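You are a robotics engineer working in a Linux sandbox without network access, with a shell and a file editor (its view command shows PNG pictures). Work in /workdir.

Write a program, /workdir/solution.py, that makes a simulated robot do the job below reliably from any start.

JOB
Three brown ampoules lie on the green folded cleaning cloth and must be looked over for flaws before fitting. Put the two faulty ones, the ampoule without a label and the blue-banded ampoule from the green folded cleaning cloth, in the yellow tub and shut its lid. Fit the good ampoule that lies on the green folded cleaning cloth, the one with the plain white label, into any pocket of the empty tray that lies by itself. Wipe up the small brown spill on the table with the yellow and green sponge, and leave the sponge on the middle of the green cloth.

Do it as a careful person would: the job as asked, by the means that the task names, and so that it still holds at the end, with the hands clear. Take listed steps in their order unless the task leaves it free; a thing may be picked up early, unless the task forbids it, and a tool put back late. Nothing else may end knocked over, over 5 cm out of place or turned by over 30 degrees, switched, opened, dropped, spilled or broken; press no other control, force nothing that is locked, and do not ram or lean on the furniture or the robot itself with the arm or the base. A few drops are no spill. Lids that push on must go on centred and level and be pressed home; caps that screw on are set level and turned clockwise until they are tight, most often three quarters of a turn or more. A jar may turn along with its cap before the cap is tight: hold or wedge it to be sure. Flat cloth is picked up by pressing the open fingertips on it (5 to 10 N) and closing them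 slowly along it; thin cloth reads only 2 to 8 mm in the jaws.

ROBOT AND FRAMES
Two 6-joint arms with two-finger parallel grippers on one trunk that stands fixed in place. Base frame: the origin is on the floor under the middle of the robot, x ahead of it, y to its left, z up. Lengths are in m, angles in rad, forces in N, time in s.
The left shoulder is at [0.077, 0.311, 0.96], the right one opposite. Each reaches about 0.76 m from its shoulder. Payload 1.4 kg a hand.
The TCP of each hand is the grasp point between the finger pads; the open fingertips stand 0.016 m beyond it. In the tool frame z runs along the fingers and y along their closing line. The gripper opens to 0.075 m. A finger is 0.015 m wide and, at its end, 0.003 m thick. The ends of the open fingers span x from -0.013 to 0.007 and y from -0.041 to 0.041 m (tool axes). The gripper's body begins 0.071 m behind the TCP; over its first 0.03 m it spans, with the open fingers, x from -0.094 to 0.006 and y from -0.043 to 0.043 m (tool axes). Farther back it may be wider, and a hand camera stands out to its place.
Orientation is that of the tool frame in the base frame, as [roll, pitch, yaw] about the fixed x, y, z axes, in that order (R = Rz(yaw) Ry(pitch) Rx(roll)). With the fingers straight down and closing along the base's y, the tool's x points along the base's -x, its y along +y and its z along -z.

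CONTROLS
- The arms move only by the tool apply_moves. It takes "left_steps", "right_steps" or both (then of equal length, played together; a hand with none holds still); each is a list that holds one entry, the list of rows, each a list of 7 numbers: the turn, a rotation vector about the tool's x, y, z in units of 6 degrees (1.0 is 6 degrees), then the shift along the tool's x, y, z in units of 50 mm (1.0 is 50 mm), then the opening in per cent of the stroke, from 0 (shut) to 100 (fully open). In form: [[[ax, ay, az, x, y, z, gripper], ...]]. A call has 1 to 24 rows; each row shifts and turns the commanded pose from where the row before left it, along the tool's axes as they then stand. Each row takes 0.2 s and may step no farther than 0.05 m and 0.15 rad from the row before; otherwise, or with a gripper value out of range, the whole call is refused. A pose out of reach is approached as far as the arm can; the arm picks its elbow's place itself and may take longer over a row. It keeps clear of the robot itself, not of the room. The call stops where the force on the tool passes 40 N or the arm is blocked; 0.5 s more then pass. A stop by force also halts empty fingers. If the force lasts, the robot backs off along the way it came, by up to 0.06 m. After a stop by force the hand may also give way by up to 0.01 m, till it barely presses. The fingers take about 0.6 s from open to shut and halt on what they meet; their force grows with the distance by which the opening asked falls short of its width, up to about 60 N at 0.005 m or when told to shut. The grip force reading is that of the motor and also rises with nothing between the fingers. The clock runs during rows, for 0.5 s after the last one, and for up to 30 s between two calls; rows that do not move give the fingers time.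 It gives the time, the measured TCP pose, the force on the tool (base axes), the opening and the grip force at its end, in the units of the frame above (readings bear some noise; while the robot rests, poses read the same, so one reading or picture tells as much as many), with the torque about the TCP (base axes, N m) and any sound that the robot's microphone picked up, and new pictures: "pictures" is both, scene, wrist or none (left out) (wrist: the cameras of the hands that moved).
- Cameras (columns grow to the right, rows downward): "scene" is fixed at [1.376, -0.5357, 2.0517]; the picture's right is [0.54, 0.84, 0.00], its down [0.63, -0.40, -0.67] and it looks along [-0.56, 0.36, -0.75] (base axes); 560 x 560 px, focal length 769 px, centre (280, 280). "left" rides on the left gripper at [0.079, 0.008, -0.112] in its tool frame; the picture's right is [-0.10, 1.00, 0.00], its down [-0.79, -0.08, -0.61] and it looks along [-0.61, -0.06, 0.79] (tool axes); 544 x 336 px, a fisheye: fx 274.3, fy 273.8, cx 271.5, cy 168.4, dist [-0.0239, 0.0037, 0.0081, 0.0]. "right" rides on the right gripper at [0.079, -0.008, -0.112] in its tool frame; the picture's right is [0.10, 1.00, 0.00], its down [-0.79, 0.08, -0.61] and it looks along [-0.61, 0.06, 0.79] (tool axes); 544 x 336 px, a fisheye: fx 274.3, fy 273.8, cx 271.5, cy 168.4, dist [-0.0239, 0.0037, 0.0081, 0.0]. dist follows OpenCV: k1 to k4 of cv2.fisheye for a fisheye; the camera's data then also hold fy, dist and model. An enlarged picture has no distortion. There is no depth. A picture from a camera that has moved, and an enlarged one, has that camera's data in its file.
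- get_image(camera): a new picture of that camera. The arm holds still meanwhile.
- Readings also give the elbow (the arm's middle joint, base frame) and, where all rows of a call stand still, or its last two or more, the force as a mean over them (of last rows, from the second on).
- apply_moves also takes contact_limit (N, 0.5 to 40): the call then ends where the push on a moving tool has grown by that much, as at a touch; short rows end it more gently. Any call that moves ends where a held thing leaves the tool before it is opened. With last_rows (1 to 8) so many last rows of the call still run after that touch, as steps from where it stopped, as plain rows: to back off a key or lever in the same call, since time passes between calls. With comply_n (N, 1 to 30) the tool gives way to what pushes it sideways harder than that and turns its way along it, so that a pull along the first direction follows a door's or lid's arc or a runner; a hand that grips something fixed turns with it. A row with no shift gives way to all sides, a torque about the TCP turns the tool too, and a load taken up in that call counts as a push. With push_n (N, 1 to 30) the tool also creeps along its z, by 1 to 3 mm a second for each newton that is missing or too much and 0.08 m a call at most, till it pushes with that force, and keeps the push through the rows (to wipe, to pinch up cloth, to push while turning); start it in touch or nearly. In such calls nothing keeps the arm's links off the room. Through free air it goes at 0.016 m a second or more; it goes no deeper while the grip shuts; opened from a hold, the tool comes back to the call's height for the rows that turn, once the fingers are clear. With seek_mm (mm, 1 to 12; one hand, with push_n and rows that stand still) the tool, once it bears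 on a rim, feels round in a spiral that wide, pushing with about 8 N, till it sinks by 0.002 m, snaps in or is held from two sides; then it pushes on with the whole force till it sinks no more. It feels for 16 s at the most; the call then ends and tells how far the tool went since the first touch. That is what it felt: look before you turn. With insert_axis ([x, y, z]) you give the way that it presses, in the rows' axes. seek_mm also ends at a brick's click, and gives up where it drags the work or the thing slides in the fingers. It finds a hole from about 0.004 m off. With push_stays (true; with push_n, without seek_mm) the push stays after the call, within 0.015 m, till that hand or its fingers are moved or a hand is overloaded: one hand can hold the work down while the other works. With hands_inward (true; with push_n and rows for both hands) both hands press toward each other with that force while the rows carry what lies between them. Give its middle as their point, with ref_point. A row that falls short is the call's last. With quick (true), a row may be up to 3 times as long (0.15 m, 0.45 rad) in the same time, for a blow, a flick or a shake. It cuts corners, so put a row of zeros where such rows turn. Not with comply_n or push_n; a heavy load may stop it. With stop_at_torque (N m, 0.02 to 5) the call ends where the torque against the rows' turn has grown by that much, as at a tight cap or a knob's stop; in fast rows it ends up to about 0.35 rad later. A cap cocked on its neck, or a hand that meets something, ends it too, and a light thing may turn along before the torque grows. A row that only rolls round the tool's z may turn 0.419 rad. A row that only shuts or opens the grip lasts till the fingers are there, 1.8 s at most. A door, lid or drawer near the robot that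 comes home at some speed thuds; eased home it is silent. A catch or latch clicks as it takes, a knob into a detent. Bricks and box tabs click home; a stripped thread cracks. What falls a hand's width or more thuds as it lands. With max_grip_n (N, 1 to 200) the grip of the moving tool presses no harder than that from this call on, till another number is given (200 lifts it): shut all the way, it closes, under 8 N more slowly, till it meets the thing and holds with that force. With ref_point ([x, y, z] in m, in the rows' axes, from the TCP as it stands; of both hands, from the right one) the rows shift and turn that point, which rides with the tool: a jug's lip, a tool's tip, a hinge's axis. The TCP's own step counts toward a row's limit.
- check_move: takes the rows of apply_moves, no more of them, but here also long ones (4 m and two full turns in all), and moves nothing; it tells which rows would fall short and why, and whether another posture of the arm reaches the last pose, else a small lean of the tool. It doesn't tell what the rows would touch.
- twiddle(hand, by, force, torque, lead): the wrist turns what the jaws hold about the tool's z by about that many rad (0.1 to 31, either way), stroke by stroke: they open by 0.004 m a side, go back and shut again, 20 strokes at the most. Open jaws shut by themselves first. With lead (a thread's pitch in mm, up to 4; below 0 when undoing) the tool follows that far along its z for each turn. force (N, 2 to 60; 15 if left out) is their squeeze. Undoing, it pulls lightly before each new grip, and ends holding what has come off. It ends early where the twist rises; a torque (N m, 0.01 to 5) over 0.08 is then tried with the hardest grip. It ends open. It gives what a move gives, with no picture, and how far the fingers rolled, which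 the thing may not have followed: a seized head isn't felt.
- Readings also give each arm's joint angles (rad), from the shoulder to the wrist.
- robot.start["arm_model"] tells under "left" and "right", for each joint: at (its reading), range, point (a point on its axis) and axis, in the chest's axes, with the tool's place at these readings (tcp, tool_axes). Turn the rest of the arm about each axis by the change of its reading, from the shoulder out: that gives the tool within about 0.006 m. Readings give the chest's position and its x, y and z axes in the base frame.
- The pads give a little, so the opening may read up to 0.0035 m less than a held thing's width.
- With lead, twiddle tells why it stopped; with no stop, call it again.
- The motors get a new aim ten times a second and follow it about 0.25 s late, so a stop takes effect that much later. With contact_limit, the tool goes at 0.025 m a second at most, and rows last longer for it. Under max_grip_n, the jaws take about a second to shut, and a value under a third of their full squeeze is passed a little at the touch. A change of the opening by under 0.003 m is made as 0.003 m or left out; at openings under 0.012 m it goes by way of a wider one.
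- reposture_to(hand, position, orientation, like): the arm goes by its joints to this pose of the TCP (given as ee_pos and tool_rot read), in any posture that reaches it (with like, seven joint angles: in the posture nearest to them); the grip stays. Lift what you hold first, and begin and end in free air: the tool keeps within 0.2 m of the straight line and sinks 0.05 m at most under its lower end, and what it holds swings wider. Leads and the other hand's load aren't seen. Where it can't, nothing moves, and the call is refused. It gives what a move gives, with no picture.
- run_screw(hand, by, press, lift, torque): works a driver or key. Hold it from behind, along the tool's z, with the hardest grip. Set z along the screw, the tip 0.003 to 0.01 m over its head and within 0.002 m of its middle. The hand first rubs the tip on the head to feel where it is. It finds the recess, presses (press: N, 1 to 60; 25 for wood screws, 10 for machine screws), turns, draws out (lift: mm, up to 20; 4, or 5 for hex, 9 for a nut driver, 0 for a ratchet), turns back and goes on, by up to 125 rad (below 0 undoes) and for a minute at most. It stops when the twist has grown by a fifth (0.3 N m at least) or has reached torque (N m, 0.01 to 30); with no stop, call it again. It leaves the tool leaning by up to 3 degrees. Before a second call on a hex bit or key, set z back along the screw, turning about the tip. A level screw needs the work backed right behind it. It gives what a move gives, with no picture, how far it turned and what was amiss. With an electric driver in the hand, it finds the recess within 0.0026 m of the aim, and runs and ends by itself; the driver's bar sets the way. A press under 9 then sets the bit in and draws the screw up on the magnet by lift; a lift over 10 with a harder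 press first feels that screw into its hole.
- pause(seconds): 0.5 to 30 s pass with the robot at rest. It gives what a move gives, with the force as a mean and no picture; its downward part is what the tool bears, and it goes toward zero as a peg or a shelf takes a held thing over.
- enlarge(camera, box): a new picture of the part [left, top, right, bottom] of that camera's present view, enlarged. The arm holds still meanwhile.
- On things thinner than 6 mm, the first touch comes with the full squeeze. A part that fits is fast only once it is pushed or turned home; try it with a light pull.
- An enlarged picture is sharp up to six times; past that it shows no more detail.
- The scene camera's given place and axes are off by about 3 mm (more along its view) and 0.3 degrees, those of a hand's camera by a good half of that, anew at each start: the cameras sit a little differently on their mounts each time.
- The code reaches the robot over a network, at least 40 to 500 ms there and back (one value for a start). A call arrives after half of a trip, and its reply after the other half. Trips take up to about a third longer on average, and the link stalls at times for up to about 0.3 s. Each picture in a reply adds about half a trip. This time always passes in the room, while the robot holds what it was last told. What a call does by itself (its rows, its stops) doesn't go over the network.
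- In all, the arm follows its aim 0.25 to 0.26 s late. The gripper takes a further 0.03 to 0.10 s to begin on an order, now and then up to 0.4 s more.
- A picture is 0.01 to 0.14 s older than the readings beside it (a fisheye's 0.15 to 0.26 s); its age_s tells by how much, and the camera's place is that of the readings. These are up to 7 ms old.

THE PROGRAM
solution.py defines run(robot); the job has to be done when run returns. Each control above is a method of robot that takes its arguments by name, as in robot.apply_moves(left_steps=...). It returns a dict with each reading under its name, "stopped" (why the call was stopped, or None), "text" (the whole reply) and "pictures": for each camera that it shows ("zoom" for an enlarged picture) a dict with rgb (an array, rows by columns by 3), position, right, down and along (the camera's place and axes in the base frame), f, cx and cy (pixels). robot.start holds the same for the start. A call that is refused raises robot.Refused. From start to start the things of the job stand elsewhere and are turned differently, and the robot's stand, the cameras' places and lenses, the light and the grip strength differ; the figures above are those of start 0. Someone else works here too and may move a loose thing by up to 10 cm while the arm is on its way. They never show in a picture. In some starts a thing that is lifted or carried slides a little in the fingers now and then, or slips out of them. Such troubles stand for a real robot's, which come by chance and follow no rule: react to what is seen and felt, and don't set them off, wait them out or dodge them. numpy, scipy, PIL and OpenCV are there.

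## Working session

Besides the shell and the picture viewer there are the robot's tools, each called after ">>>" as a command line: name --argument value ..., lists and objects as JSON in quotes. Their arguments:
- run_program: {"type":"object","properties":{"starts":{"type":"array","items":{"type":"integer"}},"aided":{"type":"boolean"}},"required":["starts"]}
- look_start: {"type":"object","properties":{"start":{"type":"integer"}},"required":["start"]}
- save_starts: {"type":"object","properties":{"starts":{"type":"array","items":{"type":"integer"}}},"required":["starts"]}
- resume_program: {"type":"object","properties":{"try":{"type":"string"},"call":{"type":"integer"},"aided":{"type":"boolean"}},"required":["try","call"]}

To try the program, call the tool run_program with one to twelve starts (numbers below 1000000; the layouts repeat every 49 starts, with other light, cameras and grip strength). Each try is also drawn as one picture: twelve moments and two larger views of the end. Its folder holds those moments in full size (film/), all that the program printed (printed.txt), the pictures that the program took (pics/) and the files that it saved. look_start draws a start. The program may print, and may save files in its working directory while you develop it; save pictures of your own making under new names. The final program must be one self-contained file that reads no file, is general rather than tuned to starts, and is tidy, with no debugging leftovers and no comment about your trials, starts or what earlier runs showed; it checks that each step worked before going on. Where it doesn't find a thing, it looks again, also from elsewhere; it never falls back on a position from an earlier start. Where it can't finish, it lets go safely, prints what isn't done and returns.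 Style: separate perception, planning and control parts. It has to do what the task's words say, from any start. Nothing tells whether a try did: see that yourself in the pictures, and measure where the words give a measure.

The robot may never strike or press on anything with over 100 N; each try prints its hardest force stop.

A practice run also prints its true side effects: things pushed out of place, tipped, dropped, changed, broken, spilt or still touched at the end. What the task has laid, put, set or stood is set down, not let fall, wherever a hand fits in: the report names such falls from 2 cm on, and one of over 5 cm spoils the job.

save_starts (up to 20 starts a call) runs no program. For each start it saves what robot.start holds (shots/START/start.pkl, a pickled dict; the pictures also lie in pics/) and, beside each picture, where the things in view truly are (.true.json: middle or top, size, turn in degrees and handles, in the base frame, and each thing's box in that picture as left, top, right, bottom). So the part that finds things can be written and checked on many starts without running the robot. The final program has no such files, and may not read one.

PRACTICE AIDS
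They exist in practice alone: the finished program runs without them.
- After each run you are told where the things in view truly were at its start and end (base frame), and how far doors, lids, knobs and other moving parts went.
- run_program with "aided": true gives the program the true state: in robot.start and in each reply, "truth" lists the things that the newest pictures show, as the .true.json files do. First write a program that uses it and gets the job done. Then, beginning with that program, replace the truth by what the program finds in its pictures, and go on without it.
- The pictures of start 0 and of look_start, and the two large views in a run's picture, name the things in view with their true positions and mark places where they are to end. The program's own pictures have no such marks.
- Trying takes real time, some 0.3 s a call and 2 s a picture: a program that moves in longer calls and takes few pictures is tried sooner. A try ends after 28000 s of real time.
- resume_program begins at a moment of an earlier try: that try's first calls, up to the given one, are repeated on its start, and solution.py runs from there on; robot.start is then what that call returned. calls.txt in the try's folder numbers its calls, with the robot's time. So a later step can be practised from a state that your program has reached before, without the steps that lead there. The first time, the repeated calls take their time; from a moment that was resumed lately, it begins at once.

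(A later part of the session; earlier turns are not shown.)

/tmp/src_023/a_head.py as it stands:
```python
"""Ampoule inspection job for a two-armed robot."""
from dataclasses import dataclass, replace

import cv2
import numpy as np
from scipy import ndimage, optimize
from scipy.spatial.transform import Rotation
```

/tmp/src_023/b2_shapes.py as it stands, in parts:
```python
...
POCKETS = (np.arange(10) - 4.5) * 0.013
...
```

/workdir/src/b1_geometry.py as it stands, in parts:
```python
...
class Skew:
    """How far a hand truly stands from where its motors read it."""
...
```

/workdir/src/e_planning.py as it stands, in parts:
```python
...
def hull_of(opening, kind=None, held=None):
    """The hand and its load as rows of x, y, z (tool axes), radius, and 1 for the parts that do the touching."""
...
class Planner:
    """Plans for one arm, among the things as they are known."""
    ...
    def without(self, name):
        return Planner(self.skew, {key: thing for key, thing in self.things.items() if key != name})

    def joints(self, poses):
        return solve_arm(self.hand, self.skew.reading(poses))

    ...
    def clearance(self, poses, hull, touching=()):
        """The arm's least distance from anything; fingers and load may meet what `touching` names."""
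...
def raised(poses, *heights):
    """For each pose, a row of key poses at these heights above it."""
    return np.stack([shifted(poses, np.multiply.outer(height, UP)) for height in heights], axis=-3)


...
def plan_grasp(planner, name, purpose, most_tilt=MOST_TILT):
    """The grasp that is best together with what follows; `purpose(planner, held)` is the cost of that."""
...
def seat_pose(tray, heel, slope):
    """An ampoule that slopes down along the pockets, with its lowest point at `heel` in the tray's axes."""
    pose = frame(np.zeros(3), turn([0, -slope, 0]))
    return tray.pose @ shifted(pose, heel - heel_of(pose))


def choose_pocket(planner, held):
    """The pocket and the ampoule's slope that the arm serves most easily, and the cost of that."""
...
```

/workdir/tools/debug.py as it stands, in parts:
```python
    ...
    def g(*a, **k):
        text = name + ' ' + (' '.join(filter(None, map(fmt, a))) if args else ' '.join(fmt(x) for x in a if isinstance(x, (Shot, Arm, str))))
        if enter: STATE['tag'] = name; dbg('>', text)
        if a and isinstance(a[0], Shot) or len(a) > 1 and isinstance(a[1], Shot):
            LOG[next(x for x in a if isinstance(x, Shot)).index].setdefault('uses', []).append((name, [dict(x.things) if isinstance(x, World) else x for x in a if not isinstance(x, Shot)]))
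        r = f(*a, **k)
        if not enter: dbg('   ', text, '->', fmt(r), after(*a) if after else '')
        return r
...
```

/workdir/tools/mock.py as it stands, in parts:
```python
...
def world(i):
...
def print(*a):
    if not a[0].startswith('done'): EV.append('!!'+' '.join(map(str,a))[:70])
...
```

```bash
cd /workdir && (OMP_NUM_THREADS=1 python3 tools/mock.py "range(49,122)" > /tmp/m1.txt 2>&1 & OMP_NUM_THREADS=1 python3 tools/mock.py "range(122,196)" > /tmp/m2.txt 2>&1; wait); cat /tmp/m1.txt /tmp/m2.txt | wc -l;  cat /tmp/m1.txt /tmp/m2.txt | grep '!!\|LIMIT\|slope14\|Error\|DRAG\|sp.*sp\|l[LR][5-9] '
```

```text
147
49 (0) baL6 blL6 lR1 lR1 plL6 spR31 6s
50 (1) baL6 blL6 lL3 lR1 plL6 spR36 5s
51 (2) baL6 blL6 lL1 lR1 plL6 spR36 5s
52 (3) baL6 blR18 lR1 lR1 plL6 slope18 spR18 LIMIT right -0.05 clear_hands 6s
53 (4) baL6 blL6 lL2 lR1 plL6 spR30 5s
54 (5) baL6 blL6 lR1 lR1 plL6 spR30 6s
55 (6) baL6 baR12 blR42 lL1 lR1 plL6 spR30 8s
56 (7) baL6 blL6 lR1 lR1 plL6 spR36 5s
57 (8) baL6 blL6 lR1 lR1 plL6 spR30 6s
58 (9) baL6 blL6 lR3 lR1 plL6 slope18 spR24 5s
59 (10) baR42 blR24 lL1 lR1 plL6 spR24 7s
60 (11) baL6 blL6 lR2 lR2 plL6 spR36 6s
61 (12) baL6 blL6 lL1 lL1 plL6 spR36 6s
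62 (13) baL6 blL6 lL4 lR2 plL6 slope18 spR24 5s
63 (14) baL6 blL6 lR1 lR1 plL6 spR30 6s
64 (15) baL6 blL6 lL1 lR1 plL6 spR30 5s
65 (16) baL6 blL6 lR2 lR1 plL6 slope18 spR36 5s
66 (17) baL6 blL6 lL2 lL1 plL6 slope18 spR30 5s
67 (18) baL6 blL6 lR1 lR1 plL6 spR37 6s
68 (19) baL6 baR24 blL6 blR24 lL1 lR1 plL6 spR36 9s
69 (20) baL6 blL6 lR1 lR2 plL6 spR36 5s
70 (21) baL6 blL6 lR1 lR1 plL6 spR36 5s
71 (22) baL6 blL6 lR3 lR1 plL6 spR24 5s
72 (23) baL6 blL6 lL2 lR2 plL6 slope18 spR30 LIMIT right -0.04 discard 5s
73 (24) baL6 blL6 lR2 lR2 plL12 spR30 5s
74 (25) baL6 blL6 lR1 lR1 plL6 spR36 5s
75 (26) baL6 blL6 lR3 lR2 plL6 slope18 spR36 5s
76 (27) baL6 blL6 lL1 lL1 plL6 slope18 spR36 6s
77 (28) baL12 blL12 lR1 lR1 plL6 spR30 6s
78 (29) baL6 blL6 lL1 lR1 plL6 slope18 spR30 6s
79 (30) baL6 blR42 lL1 lR1 plL6 slope14 spR30 7s
80 (31) baL6 blL6 lR3 lR2 plL6 spR24 5s
81 (32) baL6 blL6 lL2 lR2 plL6 spR36 5s
82 (33) baL6 blR18 lL1 lR1 plL6 slope14 spR18 5s
83 (34) baR36 blR18 lR1 lR1 plL6 slope18 spR18 LIMIT left -0.05 discard 7s
84 (35) baL6 blL6 lL1 lL1 plL6 spR30 6s
85 (36) baL6 blL6 lR1 lR2 plL6 spR36 5s
86 (37) baL6 blL6 lR1 lR1 plL6 spR36 5s
87 (38) baL6 blR36 lR1 lR1 plL6 spR18 7s
88 (39) baL6 blL6 lL1 lR1 plL6 slope18 spR24 6s
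89 (40) baL6 blL6 lL1 lR1 plL6 spR36 7s
90 (41) baL6 baR12 blR36 lL1 lR1 plL6 spR30 8s
92 (43) baL6 blL6 lR1 lR1 plL6 spR30 6s
93 (44) baL6 blL6 lL1 lL1 plL6 DRAG spR36 LIMIT right -0.04 discard 7s
94 (45) baL6 blL6 lL1 lR1 plL6 slope18 spR18 6s
95 (46) baL6 blL6 lL1 lR1 plL6 slope18 spR24 6s
96 (47) baL6 blL6 lL3 lR2 plL6 slope14 spR36 5s
97 (48) baL6 blL6 lR1 lR1 plL6 spR36 5s
98 (0) baL6 blL6 lR1 lR1 plL6 spR31 LIMIT left -0.03 shut_lid 6s
99 (1) baL6 blL6 lR3 lR1 plL6 spR30 7s
100 (2) baL6 blL6 lL1 lR1 plL6 spR30 6s
101 (3) baL6 blL6 lR1 lR0 plL6 spR18 LIMIT right -0.05 clear_hands 6s
102 (4) baL6 blL6 lL2 lL1 plL6 slope18 spR36 LIMIT right -0.05 rest_sponge 6s
103 (5) baL6 blL6 lR1 lR1 plL6 spR30 6s
104 (6) baL6 blR36 lL1 lR1 plL6 spR30 8s
105 (7) baL6 blL6 lR1 lR1 plL6 spR36 6s
106 (8) baL6 blL6 lR1 lR1 plL6 spR30 7s
107 (9) baL6 blL6 lR5 lR2 plL6 slope18 spR30 6s
108 (10) baR42 blR30 lL1 lR1 plL6 spR24 7s
109 (11) baL6 blL6 lR2 lR2 plL6 spR36 7s
110 (12) baL6 blL6 lL1 lL1 plL6 spR36 7s
111 (13) baL6 blL6 lL6 lR2 plL6 slope18 spR30 6s
112 (14) baL6 blL6 lR1 lR1 plL6 slope14 spR24 LIMIT right -0.04 discard 7s
113 (15) baL6 blL6 lL1 lR1 plL6 spR36 6s
114 (16) baL6 blL6 lR2 lR1 plL6 slope18 spR24 6s
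115 (17) baL6 blL6 lL2 lL2 plL6 slope18 spR24 6s
116 (18) baL6 blL6 lR1 lR1 plL6 spR37 6s
117 (19) baL6 blL6 lL1 lR2 plL6 spR36 8s
118 (20) baL6 blL6 lR1 lR1 plL6 spR36 5s
119 (21) baL6 blL6 lR1 lR1 plL6 spR36 6s
120 (22) baL6 blL6 lR3 lR1 plL6 spR24 6s
121 (23) baL6 blL6 lL3 lR2 plL6 spR24 5s
122 (24) baL6 blL6 lR3 lR2 plL6 spR36 4s
123 (25) baL6 blL6 lR1 lR1 plL6 spR37 5s
124 (26) baL6 blL6 lR3 lR2 plL6 slope14 spR36 LIMIT right -0.06 discard 5s
125 (27) baL6 blL6 lR1 lR1 plL6 slope18 spR36 6s
126 (28) baL6 blL6 lR1 lR1 plL6 spR24 LIMIT left -0.03 shut_lid 6s
127 (29) baL6 blL6 lL1 lR1 plL6 spR24 6s
128 (30) baL6 blR36 lL1 lR1 plL6 slope18 spR24 7s
129 (31) baL6 blL6 lR3 lR2 plL6 spR30 5s
130 (32) baL6 blL6 lL3 lR1 plL6 slope18 spR36 5s
131 (33) baL6 blL6 lL1 lR1 plL6 slope18 spR18 LIMIT right -0.05 discard 5s
132 (34) baR42 blR24 lR1 lR1 plL6 slope18 spR18 7s
133 (35) baL6 blL6 lL1 lR1 plL6 spR36 LIMIT right -0.03 discard 6s
134 (36) baL6 blL6 lR2 lR2 plL6 spR36 5s
135 (37) baL6 blL6 lR1 lR1 plL6 spR36 5s
136 (38) baR36 blR24 lR1 lR1 plL6 spR18 6s
137 (39) baL6 blR30 lR1 lR1 plL6 slope18 spR24 LIMIT left -0.04 discard 6s
138 (40) baL6 blL6 lL1 lR1 plL6 spR36 6s
139 (41) baL6 baR12 blR42 lL1 lR1 plL6 spR30 LIMIT left -0.05 discard 8s
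141 (43) baL6 blL6 lR1 lR1 plL12 spR36 5s
142 (44) baL6 blL6 lL1 lL1 plL12 DRAG spR36 LIMIT left -0.03 wipe LIMIT right -0.06 discard 7s
143 (45) baL6 blL6 lL1 lL1 plL6 slope18 spR18 6s
144 (46) baL6 blL6 lL1 lR1 plL6 slope14 spR24 6s
145 (47) baL6 blL6 lL3 lL2 plL6 slope18 spR36 6s
146 (48) baL6 blL6 lR1 lR1 plL6 spR36 5s
147 (0) baL6 blL6 lR1 lR1 plL6 spR37 5s
148 (1) baL6 blL6 lL2 lR1 plL6 spR30 6s
149 (2) baL6 blL6 lL1 lR1 plL6 spR36 6s
150 (3) baL6 blR18 lR1 lR1 plL6 slope18 spR18 LIMIT left -0.06 discard LIMIT right -0.05 clear_hands 6s
151 (4) baL6 blL6 lR2 lR1 plL6 slope18 spR36 6s
152 (5) baL6 blL6 lR1 lR1 plL6 spR30 6s
153 (6) baL6 blR42 lL1 lR1 plL6 spR30 7s
154 (7) baL6 blL6 lR1 lR1 plL6 spR36 5s
155 (8) baL6 blL6 lL1 lR1 plL6 spR36 6s
156 (9) baL6 blL6 lR4 lR2 plL6 slope18 spR30 5s
157 (10) baR42 blR24 lL1 lR1 plL6 spR24 7s
158 (11) baL6 blL6 lR2 lR2 plL6 spR36 6s
159 (12) baL6 blL6 lL1 lR1 plL6 spR36 6s
160 (13) baL6 blL6 lL4 lR2 plL6 spR24 5s
161 (14) baL6 blL6 lR1 lR1 plL6 slope18 spR24 6s
162 (15) baL6 blL6 lL1 lR1 plL6 spR30 6s
163 (16) baL6 blL6 lR2 lR2 plL6 slope18 spR36 5s
164 (17) baL6 blL6 lL2 lL1 plL6 slope18 spR30 5s
165 (18) baL6 blL6 lR1 lR1 plL12 spR36 5s
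166 (19) baL6 baR24 blL6 blR24 lL1 lR1 plL6 spR36 9s
167 (20) baL6 blL6 lR1 lR2 plL6 spR36 LIMIT right -0.03 discard 5s
168 (21) baL6 blL6 lR1 lR1 plL6 spR36 6s
169 (22) baL6 blR30 lR3 lR1 plL6 spR24 5s
170 (23) baL6 blL6 lL3 lL1 plL6 slope18 spR30 5s
171 (24) baL6 blL6 lR3 lR2 plL6 spR30 4s
172 (25) baL6 blL6 lR1 lR1 plL6 spR36 5s
173 (26) baL6 blL6 lR3 lR2 plL6 slope18 spR36 LIMIT left -0.03 shut_lid 5s
174 (27) baL6 blL6 lR1 lR1 plL6 slope14 spR36 6s
175 (28) baL6 blL6 lR1 lR1 plL6 spR30 6s
176 (29) baL6 blL6 lL1 lR1 plL6 slope14 spR24 6s
177 (30) baL6 blL6 lL1 lR1 plL6 slope18 spR24 LIMIT right -0.05 discard 8s
178 (31) baL6 blL6 lR4 lR2 plL12 spR30 LIMIT left -0.03 shut_lid 6s
179 (32) baL6 blL6 lL3 lR1 plL6 slope14 spR30 6s
180 (33) baL6 blL6 lL1 lR1 plL6 slope18 spR18 6s
181 (34) baR42 blR30 lR1 lR1 plL6 slope18 spR24 LIMIT right -0.05 discard 8s
182 (35) baL6 blL6 lL1 lR1 plL6 spR36 7s
183 (36) baL6 blL6 lR2 lR2 plL6 spR36 6s
184 (37) baL6 blL6 lR1 lR1 plL6 spR36 6s
185 (38) baL6 blR30 lR1 lR1 plL6 spR18 8s
186 (39) baL6 blL6 lL1 lR1 plL6 slope18 spR30 6s
187 (40) baL6 blL6 lL1 lR1 plL6 spR36 7s
188 (41) baL6 baR12 blR42 lL1 lR1 plL6 spR30 9s
189 (42) baL6 baR24 blR42 lL1 lR1 plL12 spR36 LIMIT right -0.04 discard 7s
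190 (43) baL6 blL6 lR1 lR1 plL6 spR36 5s
191 (44) baL6 blL6 lL1 lL1 plL6 DRAG spR36 8s
192 (45) baL6 blL6 lL1 lR1 plL6 slope18 spR18 7s
193 (46) baL6 blL6 lL1 lR1 plL6 spR24 6s
194 (47) baL6 blL6 lL3 lL2 plL6 slope14 spR36 5s
195 (48) baL6 blL6 lR1 lR1 plL6 spR36 6s
```

```bash
cd /workdir && cat > /tmp/s.py <<'EOF'
import sys; sys.argv=['x','[]']; exec(open('/workdir/tools/mock.py').read()); print=_print
for i in (3,13,26,34,47):
    T=world(i); T['tub']=replace(T['tub'],lid=0.); del T['bare'],T['blue']
    P=Planner(Skew('left'),T); g=plan_grasp(P,'plain',lambda p,h:choose_pocket(p,h)[-1]); P=P.without('plain'); held=g.held
    print(i,T['tray'].position,T['tub'].position,choose_pocket(P,held))
    for pocket in POCKETS[[0,4,9]]:
        pose=seat_pose(T['tray'],[-0.028,pocket,0.004],np.radians(22))@np.linalg.inv(held); hull=hull_of(.016,'ampoule',held); r=[]
        boxes=P.boxes
        for b in boxes:
            P.boxes=[b]; c=P.clearance(raised(pose[None],0.03,0),hull,('table','tray')).min()
            if c<0.016: r.append((b[0],round(float(c)*1000)))
        P.boxes=boxes; print('   ',P.joints(pose).round(2),r)
EOF
python3 /tmp/s.py
```

```text
3 [ 0.34 -0.08  0.72] [ 0.482 -0.09   0.72 ] (np.float64(-0.0065), np.float64(0.3141592653589793), np.float64(1.5988793322177024))
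    [-1.1   1.04  0.98  0.65  0.43 -1.05] [('shelf', 10), ('trunk', 3)]
    [-1.05  0.87  1.32  0.46  0.42 -0.99] [('shelf', 10), ('trunk', 3)]
    [-0.96  0.7   1.65  0.26  0.4  -0.9 ] [('shelf', 10), ('trunk', 3)]
13 [ 0.34 -0.03  0.72] [ 0.585 -0.04   0.72 ] (np.float64(-0.0065), np.float64(0.3141592653589793), np.float64(1.5988793322177024))
    [-1.05  0.87  1.3   0.47  0.42 -0.99] [('shelf', 10), ('trunk', 3)]
    [-0.98  0.74  1.58  0.3   0.4  -0.92] [('shelf', 10), ('trunk', 3)]
    [-0.88  0.59  1.86  0.13  0.37 -0.82] [('shelf', 10), ('trunk', 3)]
26 [0.34 0.02 0.72] [ 0.582 -0.076  0.72 ] (np.float64(-0.0065), np.float64(0.3141592653589793), np.float64(1.5988793322177024))
    [-0.99  0.74  1.57  0.31  0.4  -0.93] [('shelf', 10), ('trunk', 3)]
    [-0.91  0.62  1.8   0.16  0.38 -0.85] [('shelf', 10), ('trunk', 3)]
    [-0.78  0.5   2.04 -0.    0.34 -0.72] [('shelf', 10), ('trunk', 3)]
34 [ 0.34 -0.08  0.72] [ 0.529 -0.071  0.72 ] (np.float64(-0.0065), np.float64(0.3141592653589793), np.float64(1.5988793322177024))
    [-1.1   1.04  0.98  0.65  0.43 -1.05] [('shelf', 10), ('trunk', 3)]
    [-1.05  0.87  1.32  0.46  0.42 -0.99] [('shelf', 10), ('trunk', 3)]
    [-0.96  0.7   1.65  0.26  0.4  -0.9 ] [('shelf', 10), ('trunk', 3)]
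47 [0.34 0.02 0.72] [ 0.552 -0.006  0.72 ] (np.float64(-0.0065), np.float64(0.3141592653589793), np.float64(1.5988793322177024))
    [-0.99  0.74  1.57  0.31  0.4  -0.93] [('shelf', 10), ('trunk', 3)]
    [-0.91  0.62  1.8   0.16  0.38 -0.85] [('shelf', 10), ('trunk', 3)]
    [-0.78  0.5   2.04 -0.    0.34 -0.72] [('shelf', 10), ('trunk', 3)]
```

```bash
cd /workdir && ls && wc -l src/*.py && cat build.sh
```

```text
build.sh
pics
runs
shots
solution.py
src
start0
tools
view
    9 src/a_head.py
  167 src/b1_geometry.py
   95 src/b2_shapes.py
  125 src/c_camera.py
  271 src/d_finding.py
  140 src/d_world.py
  364 src/e_planning.py
  157 src/f_control.py
  545 src/g_job.py
 1873 total
#!/bin/sh
cd /workdir
if [ "$1" = final ]; then cat src/*.py > solution.py; else cat src/*.py tools/debug.py $2 > solution.py; fi
python3 -c "import ast;ast.parse(open('solution.py').read())" && wc -l solution.py
```

```bash
cd /workdir && cat src/a_head.py src/b1_geometry.py src/b2_shapes.py src/c_camera.py
```

```text
"""Ampoule inspection job for a two-armed robot."""
from dataclasses import dataclass, replace
from functools import cache

import cv2
import numpy as np
from scipy import ndimage, optimize
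from scipy.spatial.transform import Rotation


# =============================================================================
# Geometry and kinematics
# =============================================================================

UP = np.array([0.0, 0.0, 1.0])
HANDS = ("left", "right")
SHOULDER_AXIS = {"left": np.array([0.06, 0.3, 0.96]), "right": np.array([0.06, -0.3, 0.96])}
SHOULDER_OFFSET, UPPER_ARM, FOREARM, FOREARM_CRANK, WRIST_LINK = 0.02, 0.264, 0.2522, 0.2402, 0.0741
WRIST_IN_TOOL = np.array([-0.044, 0.0, -0.1662])
TIP_IN_TOOL = np.array([0.0, 0.0, 0.016])
STROKE = 0.075
JOINT_LOW = np.array([-2.0, -1.45, 0.36, -1.47, -1.45, -1.99])
JOINT_HIGH = np.array([2.0, 1.98, 2.72, 1.47, 1.45, 1.99])


def unit(v):
    v = np.asarray(v, float)
    return v / np.maximum(np.linalg.norm(v, axis=-1, keepdims=True), 1e-12)


def wrap(angle, period=2 * np.pi):
    return (angle + period / 2) % period - period / 2


def heading(yaw):
    yaw = np.asarray(yaw, float)
    return np.stack([np.cos(yaw), np.sin(yaw), np.zeros_like(yaw)], axis=-1)


def turn(rotvec):
    shape = np.shape(rotvec)
    return Rotation.from_rotvec(np.reshape(rotvec, (-1, 3))).as_matrix().reshape(*shape, 3)


def turn_of(matrix):
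    return Rotation.from_matrix(matrix).as_rotvec()


def frame(position, rotation=np.eye(3)):
    """Homogeneous pose, or a stack of them."""
    position, rotation = np.asarray(position, float), np.asarray(rotation, float)
    pose = np.zeros(np.broadcast_shapes(position.shape[:-1], rotation.shape[:-2]) + (4, 4))
    pose[..., :3, :3], pose[..., :3, 3], pose[..., 3, 3] = rotation, position, 1.0
    return pose


def carry(pose, points):
    """Points given in a pose's own axes, expressed in its parent's."""
    return np.asarray(points) @ np.swapaxes(pose[..., :3, :3], -1, -2) + (
        pose[..., None, :3, 3] if pose.ndim > 2 and np.ndim(points) > 1 else pose[..., :3, 3])


def shifted(pose, shift):
    moved = pose.copy()
    moved[..., :3, 3] += shift
    return moved


def tool_rotation(yaw, tilt, lean=0.0):
    """Fingers down, then tilted toward the heading `yaw` and leant to its left."""
    angles = np.stack(np.broadcast_arrays(yaw, np.negative(tilt), lean), axis=-1).astype(float)
    return Rotation.from_euler("ZYX", angles).as_matrix() @ np.diag([-1.0, 1.0, -1.0])


def tool_pose(point, rotation, in_tool=TIP_IN_TOOL):
    """The tool pose that brings a point of the tool (by default the fingertips) to `point`."""
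    return frame(np.asarray(point) - rotation @ in_tool, rotation)


def tip_of(pose):
    return pose[..., :3, 3] + pose[..., :3, :3] @ TIP_IN_TOOL


def slanted(pose, slant):
    """A pose tilted about the base's x and y and raised, by the three parts of `slant`."""
    return frame(pose[..., :3, 3] + slant[2] * UP, turn([slant[0], slant[1], 0.0]) @ pose[..., :3, :3])


def gap_between(a, b):
    """Distance and angle between two poses."""
    return np.linalg.norm(a[:3, 3] - b[:3, 3]), np.linalg.norm(turn_of(a[:3, :3].T @ b[:3, :3]))


def line_between(a, b, step, angle_step=0.11):
    """Poses from a (left out) to b with the fingertips on a straight line."""
    start, end, twist = tip_of(a), tip_of(b), turn_of(a[:3, :3].T @ b[:3, :3])
    count = int(np.ceil(max(np.linalg.norm(end - start) / step, np.linalg.norm(twist) / angle_step, 1)))
    share = np.arange(1, count + 1)[:, None] / count
    return tool_pose(start + share * (end - start), a[:3, :3] @ turn(share * twist))


def bearing(hand, point):
    """The heading in which an arm reaches out to a point."""
    offset = point - SHOULDER_AXIS[hand]
    return np.arctan2(offset[..., 1], offset[..., 0])


def solve_arm(hand, pose):
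    """Joint angles (base, shoulder, elbow bend, wrist pitch, wrist yaw, roll) for tool poses."""
    x, z = pose[..., :3, 0], pose[..., :3, 2]
    wrist = pose[..., :3, 3] + pose[..., :3, :3] @ WRIST_IN_TOOL - SHOULDER_AXIS[hand]
    base = np.arctan2(wrist[..., 1], wrist[..., 0])
    out, side = heading(base), heading(base + np.pi / 2)
    sideways = np.sum(z * side, axis=-1)
    link = unit(z - sideways[..., None] * side)
    knuckle = wrist - WRIST_LINK * link
    reach, height = np.sum(knuckle * out, axis=-1) - SHOULDER_OFFSET, knuckle[..., 2]
    cosine = (reach ** 2 + height ** 2 - UPPER_ARM ** 2 - FOREARM ** 2) / (2 * UPPER_ARM * FOREARM)
    bend = np.arccos(np.clip(cosine, -1, 1))
    shoulder = np.arctan2(reach, height) - np.arctan2(FOREARM * np.sin(bend), UPPER_ARM + FOREARM * np.cos(bend))
    pitch = np.arctan2(-link[..., 2], np.sum(link * out, axis=-1)) - (shoulder + bend + FOREARM_CRANK - np.pi / 2)
    across = np.cross(side, link)
    roll = np.arctan2(np.sum(x * np.cross(z, across), axis=-1), np.sum(x * across, axis=-1))
    return np.stack([base, shoulder, bend, wrap(pitch), np.arcsin(np.clip(sideways, -1, 1)), roll], axis=-1)


def arm_links(hand, joints):
    """Elbow, knuckle (wrist pitch joint), wrist yaw axis and tool pose for joint angles."""
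    base, shoulder, bend, pitch, yaw, roll = np.moveaxis(np.asarray(joints)[..., None], -2, 0)
    out, side = heading(base[..., 0]), heading(base[..., 0] + np.pi / 2)
    elbow = SHOULDER_AXIS[hand] + (SHOULDER_OFFSET + UPPER_ARM * np.sin(shoulder)) * out
    elbow = elbow + UPPER_ARM * np.cos(shoulder) * UP
    knuckle = elbow + FOREARM * (np.sin(shoulder + bend) * out + np.cos(shoulder + bend) * UP)
    slope = shoulder + bend + FOREARM_CRANK - np.pi / 2 + pitch
    link = np.cos(slope) * out - np.sin(slope) * UP
    z, across = np.cos(yaw) * link + np.sin(yaw) * side, np.cross(side, link)
    x = np.cos(roll) * across + np.sin(roll) * np.cross(z, across)
    rotation = np.stack([x, np.cross(z, x), z], axis=-1)
    return elbow, knuckle, across, frame(knuckle + WRIST_LINK * link - rotation @ WRIST_IN_TOOL, rotation)


def joint_margin(joints):
    """How far (rad) the joints stay inside their working ranges; negative when out of reach."""
    return np.minimum(joints - JOINT_LOW, JOINT_HIGH - joints).min(axis=-1)



class Skew:
    """How far a hand truly stands from where its motors read it."""

    def __init__(self, hand):
        self.hand, self.learnt = hand, False
        self.shift, self.twist = np.zeros(3), np.zeros(3)       # the usual skew, in axes that swing with the arm
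        self.slant = np.zeros(3)                                # what the last picture showed beyond that

    def _swing(self, reading):
        return turn(bearing(self.hand, reading[..., :3, 3])[..., None] * UP)

    def _offset(self, pose, swing):
        return frame(pose[..., :3, 3] + swing @ self.shift, turn(swing @ self.twist) @ pose[..., :3, :3])

    def usual_pose(self, reading):
        return self._offset(reading, self._swing(reading))

    def true_pose(self, reading):
        return slanted(self.usual_pose(reading), self.slant)

    def reading(self, true_pose):
        pose = slanted(true_pose, -self.slant)
        return self._offset(pose, -self._swing(self._offset(pose, -self._swing(pose))))

    def learn(self, reading, true_pose):
        swing = self._swing(reading)
        self.shift = (true_pose - reading)[:3, 3] @ swing
        self.twist = turn_of(true_pose[:3, :3] @ reading[:3, :3].T) @ swing
        self.slant, self.learnt = np.zeros(3), True


# =============================================================================
# Shapes of the gripper and of the things (own axes, z = 0 where a thing rests)
# =============================================================================

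TABLE_Z = 0.72
CLOTH_HALF, CLOTH_HEIGHT = (0.081, 0.082), 0.020
SPONGE_HALF, SPONGE_HEIGHT = (0.045, 0.030), 0.032
TRAY_HALF, TRAY_HEIGHT, TRAY_SKIRT = (0.030, 0.071), 0.007, 0.002      # x runs along the pockets, foot end first
POCKETS = (np.arange(10) - 4.5) * 0.013
SEATED_HEIGHT = 0.006
TUB_HALF, TUB_HEIGHT, TUB_WALL = (0.0425, 0.055), 0.095, 0.003      # x points at the hinge
HINGE = np.array([0.045, 0.0, TUB_HEIGHT])
LID_LENGTH, LID_HALF_WIDTH, LID_THICKNESS, TAB_LENGTH, TAB_HALF_WIDTH = 0.088, 0.056, 0.004, 0.100, 0.015
AMPOULE_RADIUS = 0.0052                               # x runs from foot to tip; profiles are (x, radius)
AMPOULE_FOOT = np.array([[-25, 3.6], [-23.9, 4.95], [-20.2, 4.95]]) / 1000
AMPOULE_BODY = np.array([[-25, 3.6], [-23.9, 5.0], [0.0, 5.1], [2.3, 4.1], [4.7, 2.5]]) / 1000
AMPOULE_HEAD = np.array([[6.2, 2.4], [9.8, 3.1], [23.8, 1.9], [25, 0.9]]) / 1000
FINGER_SECTIONS = np.array([[16, -6, 2.5], [0, -20, 5.0], [-8, -28, 6.5], [-35, -54, 19], [-42, -66, 22.5],
                            [-52, -96, 27], [-64, -96, 27]]) / 1000      # (z, back edge x, thickness)
FINGER_FRONT = 0.006


@dataclass(frozen=True)
class Thing:
    """Where something lies. `lid` is the tub's opening angle, `ground` what the thing rests on."""
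    kind: str
    position: np.ndarray
    yaw: float = 0.0
    lid: float = 0.0
    ground: str = "table"

    @property
    def pose(self):
        return frame(self.position, turn(self.yaw * UP))


def lattice(*axes):
    return np.stack(np.meshgrid(*axes, indexing="ij"), axis=-1).reshape(-1, len(axes)).astype(float)


def span(low, high, spacing):
    return np.linspace(low, high, int(np.ceil(abs(high - low) / spacing)) + 1)


def sheet_of(half, z, spacing, inset=0.0):
    """Points that fill a level rectangle."""
    return lattice(*(span(inset - h, h - inset, spacing) for h in half), [z])


def rim_of(half, z, spacing, outset=0.0):
    """Points along the border of a level rectangle."""
    points = sheet_of(half, z, spacing, -outset)
    return points[np.any(np.abs(points[:, :2]) > np.add(half, outset - 1e-6), axis=1)]


def block(half, low, high, bevel=0.0):
    """Corners of an upright block with bevelled upright edges."""
    x, y = half
    return np.unique(np.vstack([lattice([-x, x], [bevel - y, y - bevel], [low, high]),
                                lattice([bevel - x, x - bevel], [-y, y], [low, high])]), axis=0)


def revolved(profile, count=24):
    angle = np.arange(count) * 2 * np.pi / count
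    return np.vstack([np.column_stack([np.full(count, x), r * np.cos(angle), r * np.sin(angle)]) for x, r in profile])


def lid_frame(angle):
    """The lid's axes in the tub's: x from the hinge to the tab, z out of its outer face."""
    angle = np.asarray(angle, float)
    zero = np.zeros_like(angle)
    return frame(HINGE, turn(np.stack([zero, angle, zero], axis=-1)) @ np.diag([-1.0, -1.0, 1.0]))


def lid_corners(angle):
    return carry(lid_frame(angle), lattice([0.003, LID_LENGTH], [-LID_HALF_WIDTH, LID_HALF_WIDTH], [0, LID_THICKNESS]))


def finger_points(side, opening, spacing):
    """Points on one finger's edges and outer face, in tool axes."""
    points = []
    for z in np.unique(np.concatenate([span(0.016, -0.064, spacing), FINGER_SECTIONS[:, 0]]).round(4)):
        back, thickness = (np.interp(-z, -FINGER_SECTIONS[:, 0], FINGER_SECTIONS[:, k]) for k in (1, 2))
        points += [lattice(span(back, FINGER_FRONT, 2 * spacing), [opening / 2 + thickness], [z]),
                   lattice([back, FINGER_FRONT], [opening / 2], [z])]
    return np.vstack(points) * [1, side, 1]


def palm_points(spacing):
    """Points on the gripper's body, in tool axes."""
    half = (0.0515, 0.043)
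    return np.vstack([rim_of(half, z, spacing) for z in (-0.062, -0.075, -0.088)]
                     + [sheet_of(half, -0.062, 1.5 * spacing, 0.015)]) + [-0.0455, 0, 0]


# =============================================================================
# Perception: cameras and colours
# =============================================================================

class Camera:
    """A pinhole or fisheye camera at a pose (axes: right, down, along)."""

    def __init__(self, picture):
        axes = np.column_stack([picture["right"], picture["down"], picture["along"]])
        self.pose = frame(picture["position"], Rotation.from_matrix(axes).as_matrix())
        self.focal = np.array([picture["f"], picture.get("fy", picture["f"])])
        self.centre = np.array([picture["cx"], picture["cy"]]) - 0.5
        self.size = np.array(picture["rgb"].shape[1::-1])
        self.lens = None
        if picture.get("model") == "fisheye":
            angle = np.linspace(0, 1.5, 300)
            self.lens = angle, angle * np.polyval([*picture["dist"][::-1], 1.0], angle ** 2)

    def project(self, points, pose=None):
        """Pixels of points in the base frame."""
        pose = self.pose if pose is None else pose
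        local = (np.asarray(points) - pose[:3, 3]) @ pose[:3, :3]
        if self.lens is None:
            flat = local[..., :2] / np.maximum(local[..., 2:], 1e-3)
        else:
            off_axis = np.arctan2(np.linalg.norm(local[..., :2], axis=-1), local[..., 2])
            flat = unit(local[..., :2]) * np.interp(off_axis, *self.lens)[..., None]
        return self.centre + self.focal * flat

    def rays(self, pixels):
        """Unit directions, in the base frame, in which pixels look."""
        flat = (np.asarray(pixels, float) - self.centre) / self.focal
        if self.lens is not None:
            off_axis = np.interp(np.linalg.norm(flat, axis=-1), *self.lens[::-1])
            flat = unit(flat) * np.tan(off_axis)[..., None]
        return unit(np.concatenate([flat, np.ones_like(flat[..., :1])], axis=-1)) @ self.pose[:3, :3].T

    def cast(self, pixels, height):
        """Where the pixels' rays meet a level plane."""
        rays = self.rays(pixels)
        return self.pose[:3, 3] + rays * (height - self.pose[2, 3]) / np.minimum(rays[..., 2:], -1e-3)

    def sees(self, pixels, border=0):
        return np.all((pixels >= border) & (pixels <= self.size - 1 - border), axis=-1)


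def ramp(value, low, high):
    return np.clip((value - low) / (high - low), 0, 1)


def sample(image, pixels, outside=0.0):
    """Bilinear look-up of an image at a two-dimensional array of pixels."""
    return cv2.remap(image, pixels.astype(np.float32), None, cv2.INTER_LINEAR,
                     borderMode=cv2.BORDER_CONSTANT, borderValue=[outside] * 4)


class Shot:
    """A picture, with its colours measured against the wood of the table."""

    WOOD = np.array([0.12, -0.48, 0.0])      # log(R/G), log(B/G), log(G)
    CLOTH = np.array([-0.52, -0.50, -0.42])

    def __init__(self, picture, reading=None, skew=None, hiding=()):
        """A hand's picture comes with that hand's `reading` and `skew`; `hiding` lists point sets in the way."""
        self.camera, self.wrist, self.slant, self.tilt_doubt = Camera(picture), None, np.zeros(3), 0.0
        self.clear = np.ones(picture["rgb"].shape[:2], np.float32)
        for points in hiding:
            cv2.fillConvexPoly(self.clear, cv2.convexHull(self.camera.project(points).round().astype(np.int32)), 0)
        if skew:
            self.wrist, self.mount = skew.usual_pose(reading), np.linalg.inv(reading) @ self.camera.pose
            self.tilt_doubt = 0.02 if skew.learnt else 0.07
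            self.take_slant(skew.slant)
        margin = 2 * int(0.008 * self.camera.focal[0]) + 1
        self.clear = cv2.erode(self.clear, np.ones((margin, margin)))
        log = np.log(cv2.GaussianBlur(picture["rgb"].astype(np.float32), (0, 0), 0.7) + 4)
        self.tones = np.dstack([log[..., 0] - log[..., 1], log[..., 2] - log[..., 1], log[..., 1]])
        self.tones -= self._cast().astype(np.float32)
        self.colours = self._colours()

    def _cast(self):
        """The picture's colour cast and exposure, from the wood or else the cloth."""
        tones = self.tones[::3, ::3][self.clear[::3, ::3] > 0]
        red, blue, light = tones.T
        wood = (red > -0.06) & (red < 0.33) & (blue < -0.24) & (blue > -0.85) & (light > np.log(105))
        for mask, nominal in ((wood, self.WOOD), (red < -0.25, self.CLOTH)):
            if mask.mean() > 0.04:
                return np.median(tones[mask], axis=0) - nominal
        return np.array([0.0, 0.0, np.log(200)])

    def _colours(self):
        """For each colour, how well (0 to 1) every pixel shows it."""
        red, blue, light = np.moveaxis(self.tones, -1, 0)
        neutral = ramp(-np.abs(red), -0.28, -0.16) * ramp(light, -1.2, -0.9)
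        pale = neutral * ramp(blue, -0.38, -0.22)
        shaded_white = neutral * ramp(blue + 0.35 * np.clip(-light, 0, 0.4), -0.40, -0.26)
        mustard = ramp(-blue, 0.63, 0.85) * ramp(red, -0.12, -0.02)
        amber = ramp(red - blue, 0.35, 0.85) * ramp(light, -2.0, -1.5)
        wood = ramp(blue, -0.88, -0.70) * ramp(-blue, 0.20, 0.32) * ramp(red, -0.12, 0.0) * ramp(-red, -0.30, -0.20)
        wood *= ramp(light, -1.1, -0.8)
        green, not_green = ramp(-red, 0.10, 0.27) * ramp(-blue, 0.0, 0.12), ramp(red, -0.44, -0.24)
        scourer = green * ramp(cv2.GaussianBlur(blue - 0.65 * red, (0, 0), 1.2), -0.125, -0.045)
        return {
            "wood": wood, "not wood": 1 - wood, "amber": amber, "not amber": 1 - amber, "pale": pale,
            "green": green, "not green": not_green, "scourer": scourer, "not scourer": 1 - scourer,
            "on cloth": not_green * (1 - wood * ramp(light, -0.7, -0.4)), "paper": neutral * ramp(blue - red, -0.25, -0.12),
            "plastic": pale * ramp(-light, -0.08, 0.04), "dark": ramp(-light, -0.7, 0.5),
            "mustard": mustard, "tub": np.maximum(mustard, 0.5 * shaded_white),
            "white": shaded_white, "lid": np.maximum(shaded_white, 0.5 * mustard),
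            "tea": ramp(red + 0.17 * blue, 0.055, 0.095) * ramp(-blue, 0.55, 0.70),
            "blue": ramp(blue - red, 0.35, 0.70) * ramp(blue, 0.05, 0.20),
        }

    def pose_with(self, slant):
        """The camera's pose if the hand stands `slant` off its usual skew."""
        return self.camera.pose if self.wrist is None else slanted(self.wrist, slant) @ self.mount

    def take_slant(self, slant):
        self.slant, self.camera.pose = slant, self.pose_with(slant)

    def top_view(self, image, grid, height):
        """An image laid on a level plane; zero where the camera cannot see the plane."""
        pixels = self.camera.project(np.dstack([grid, np.full(grid.shape[:2], height)]))
        return sample(image * self.clear, pixels)
```

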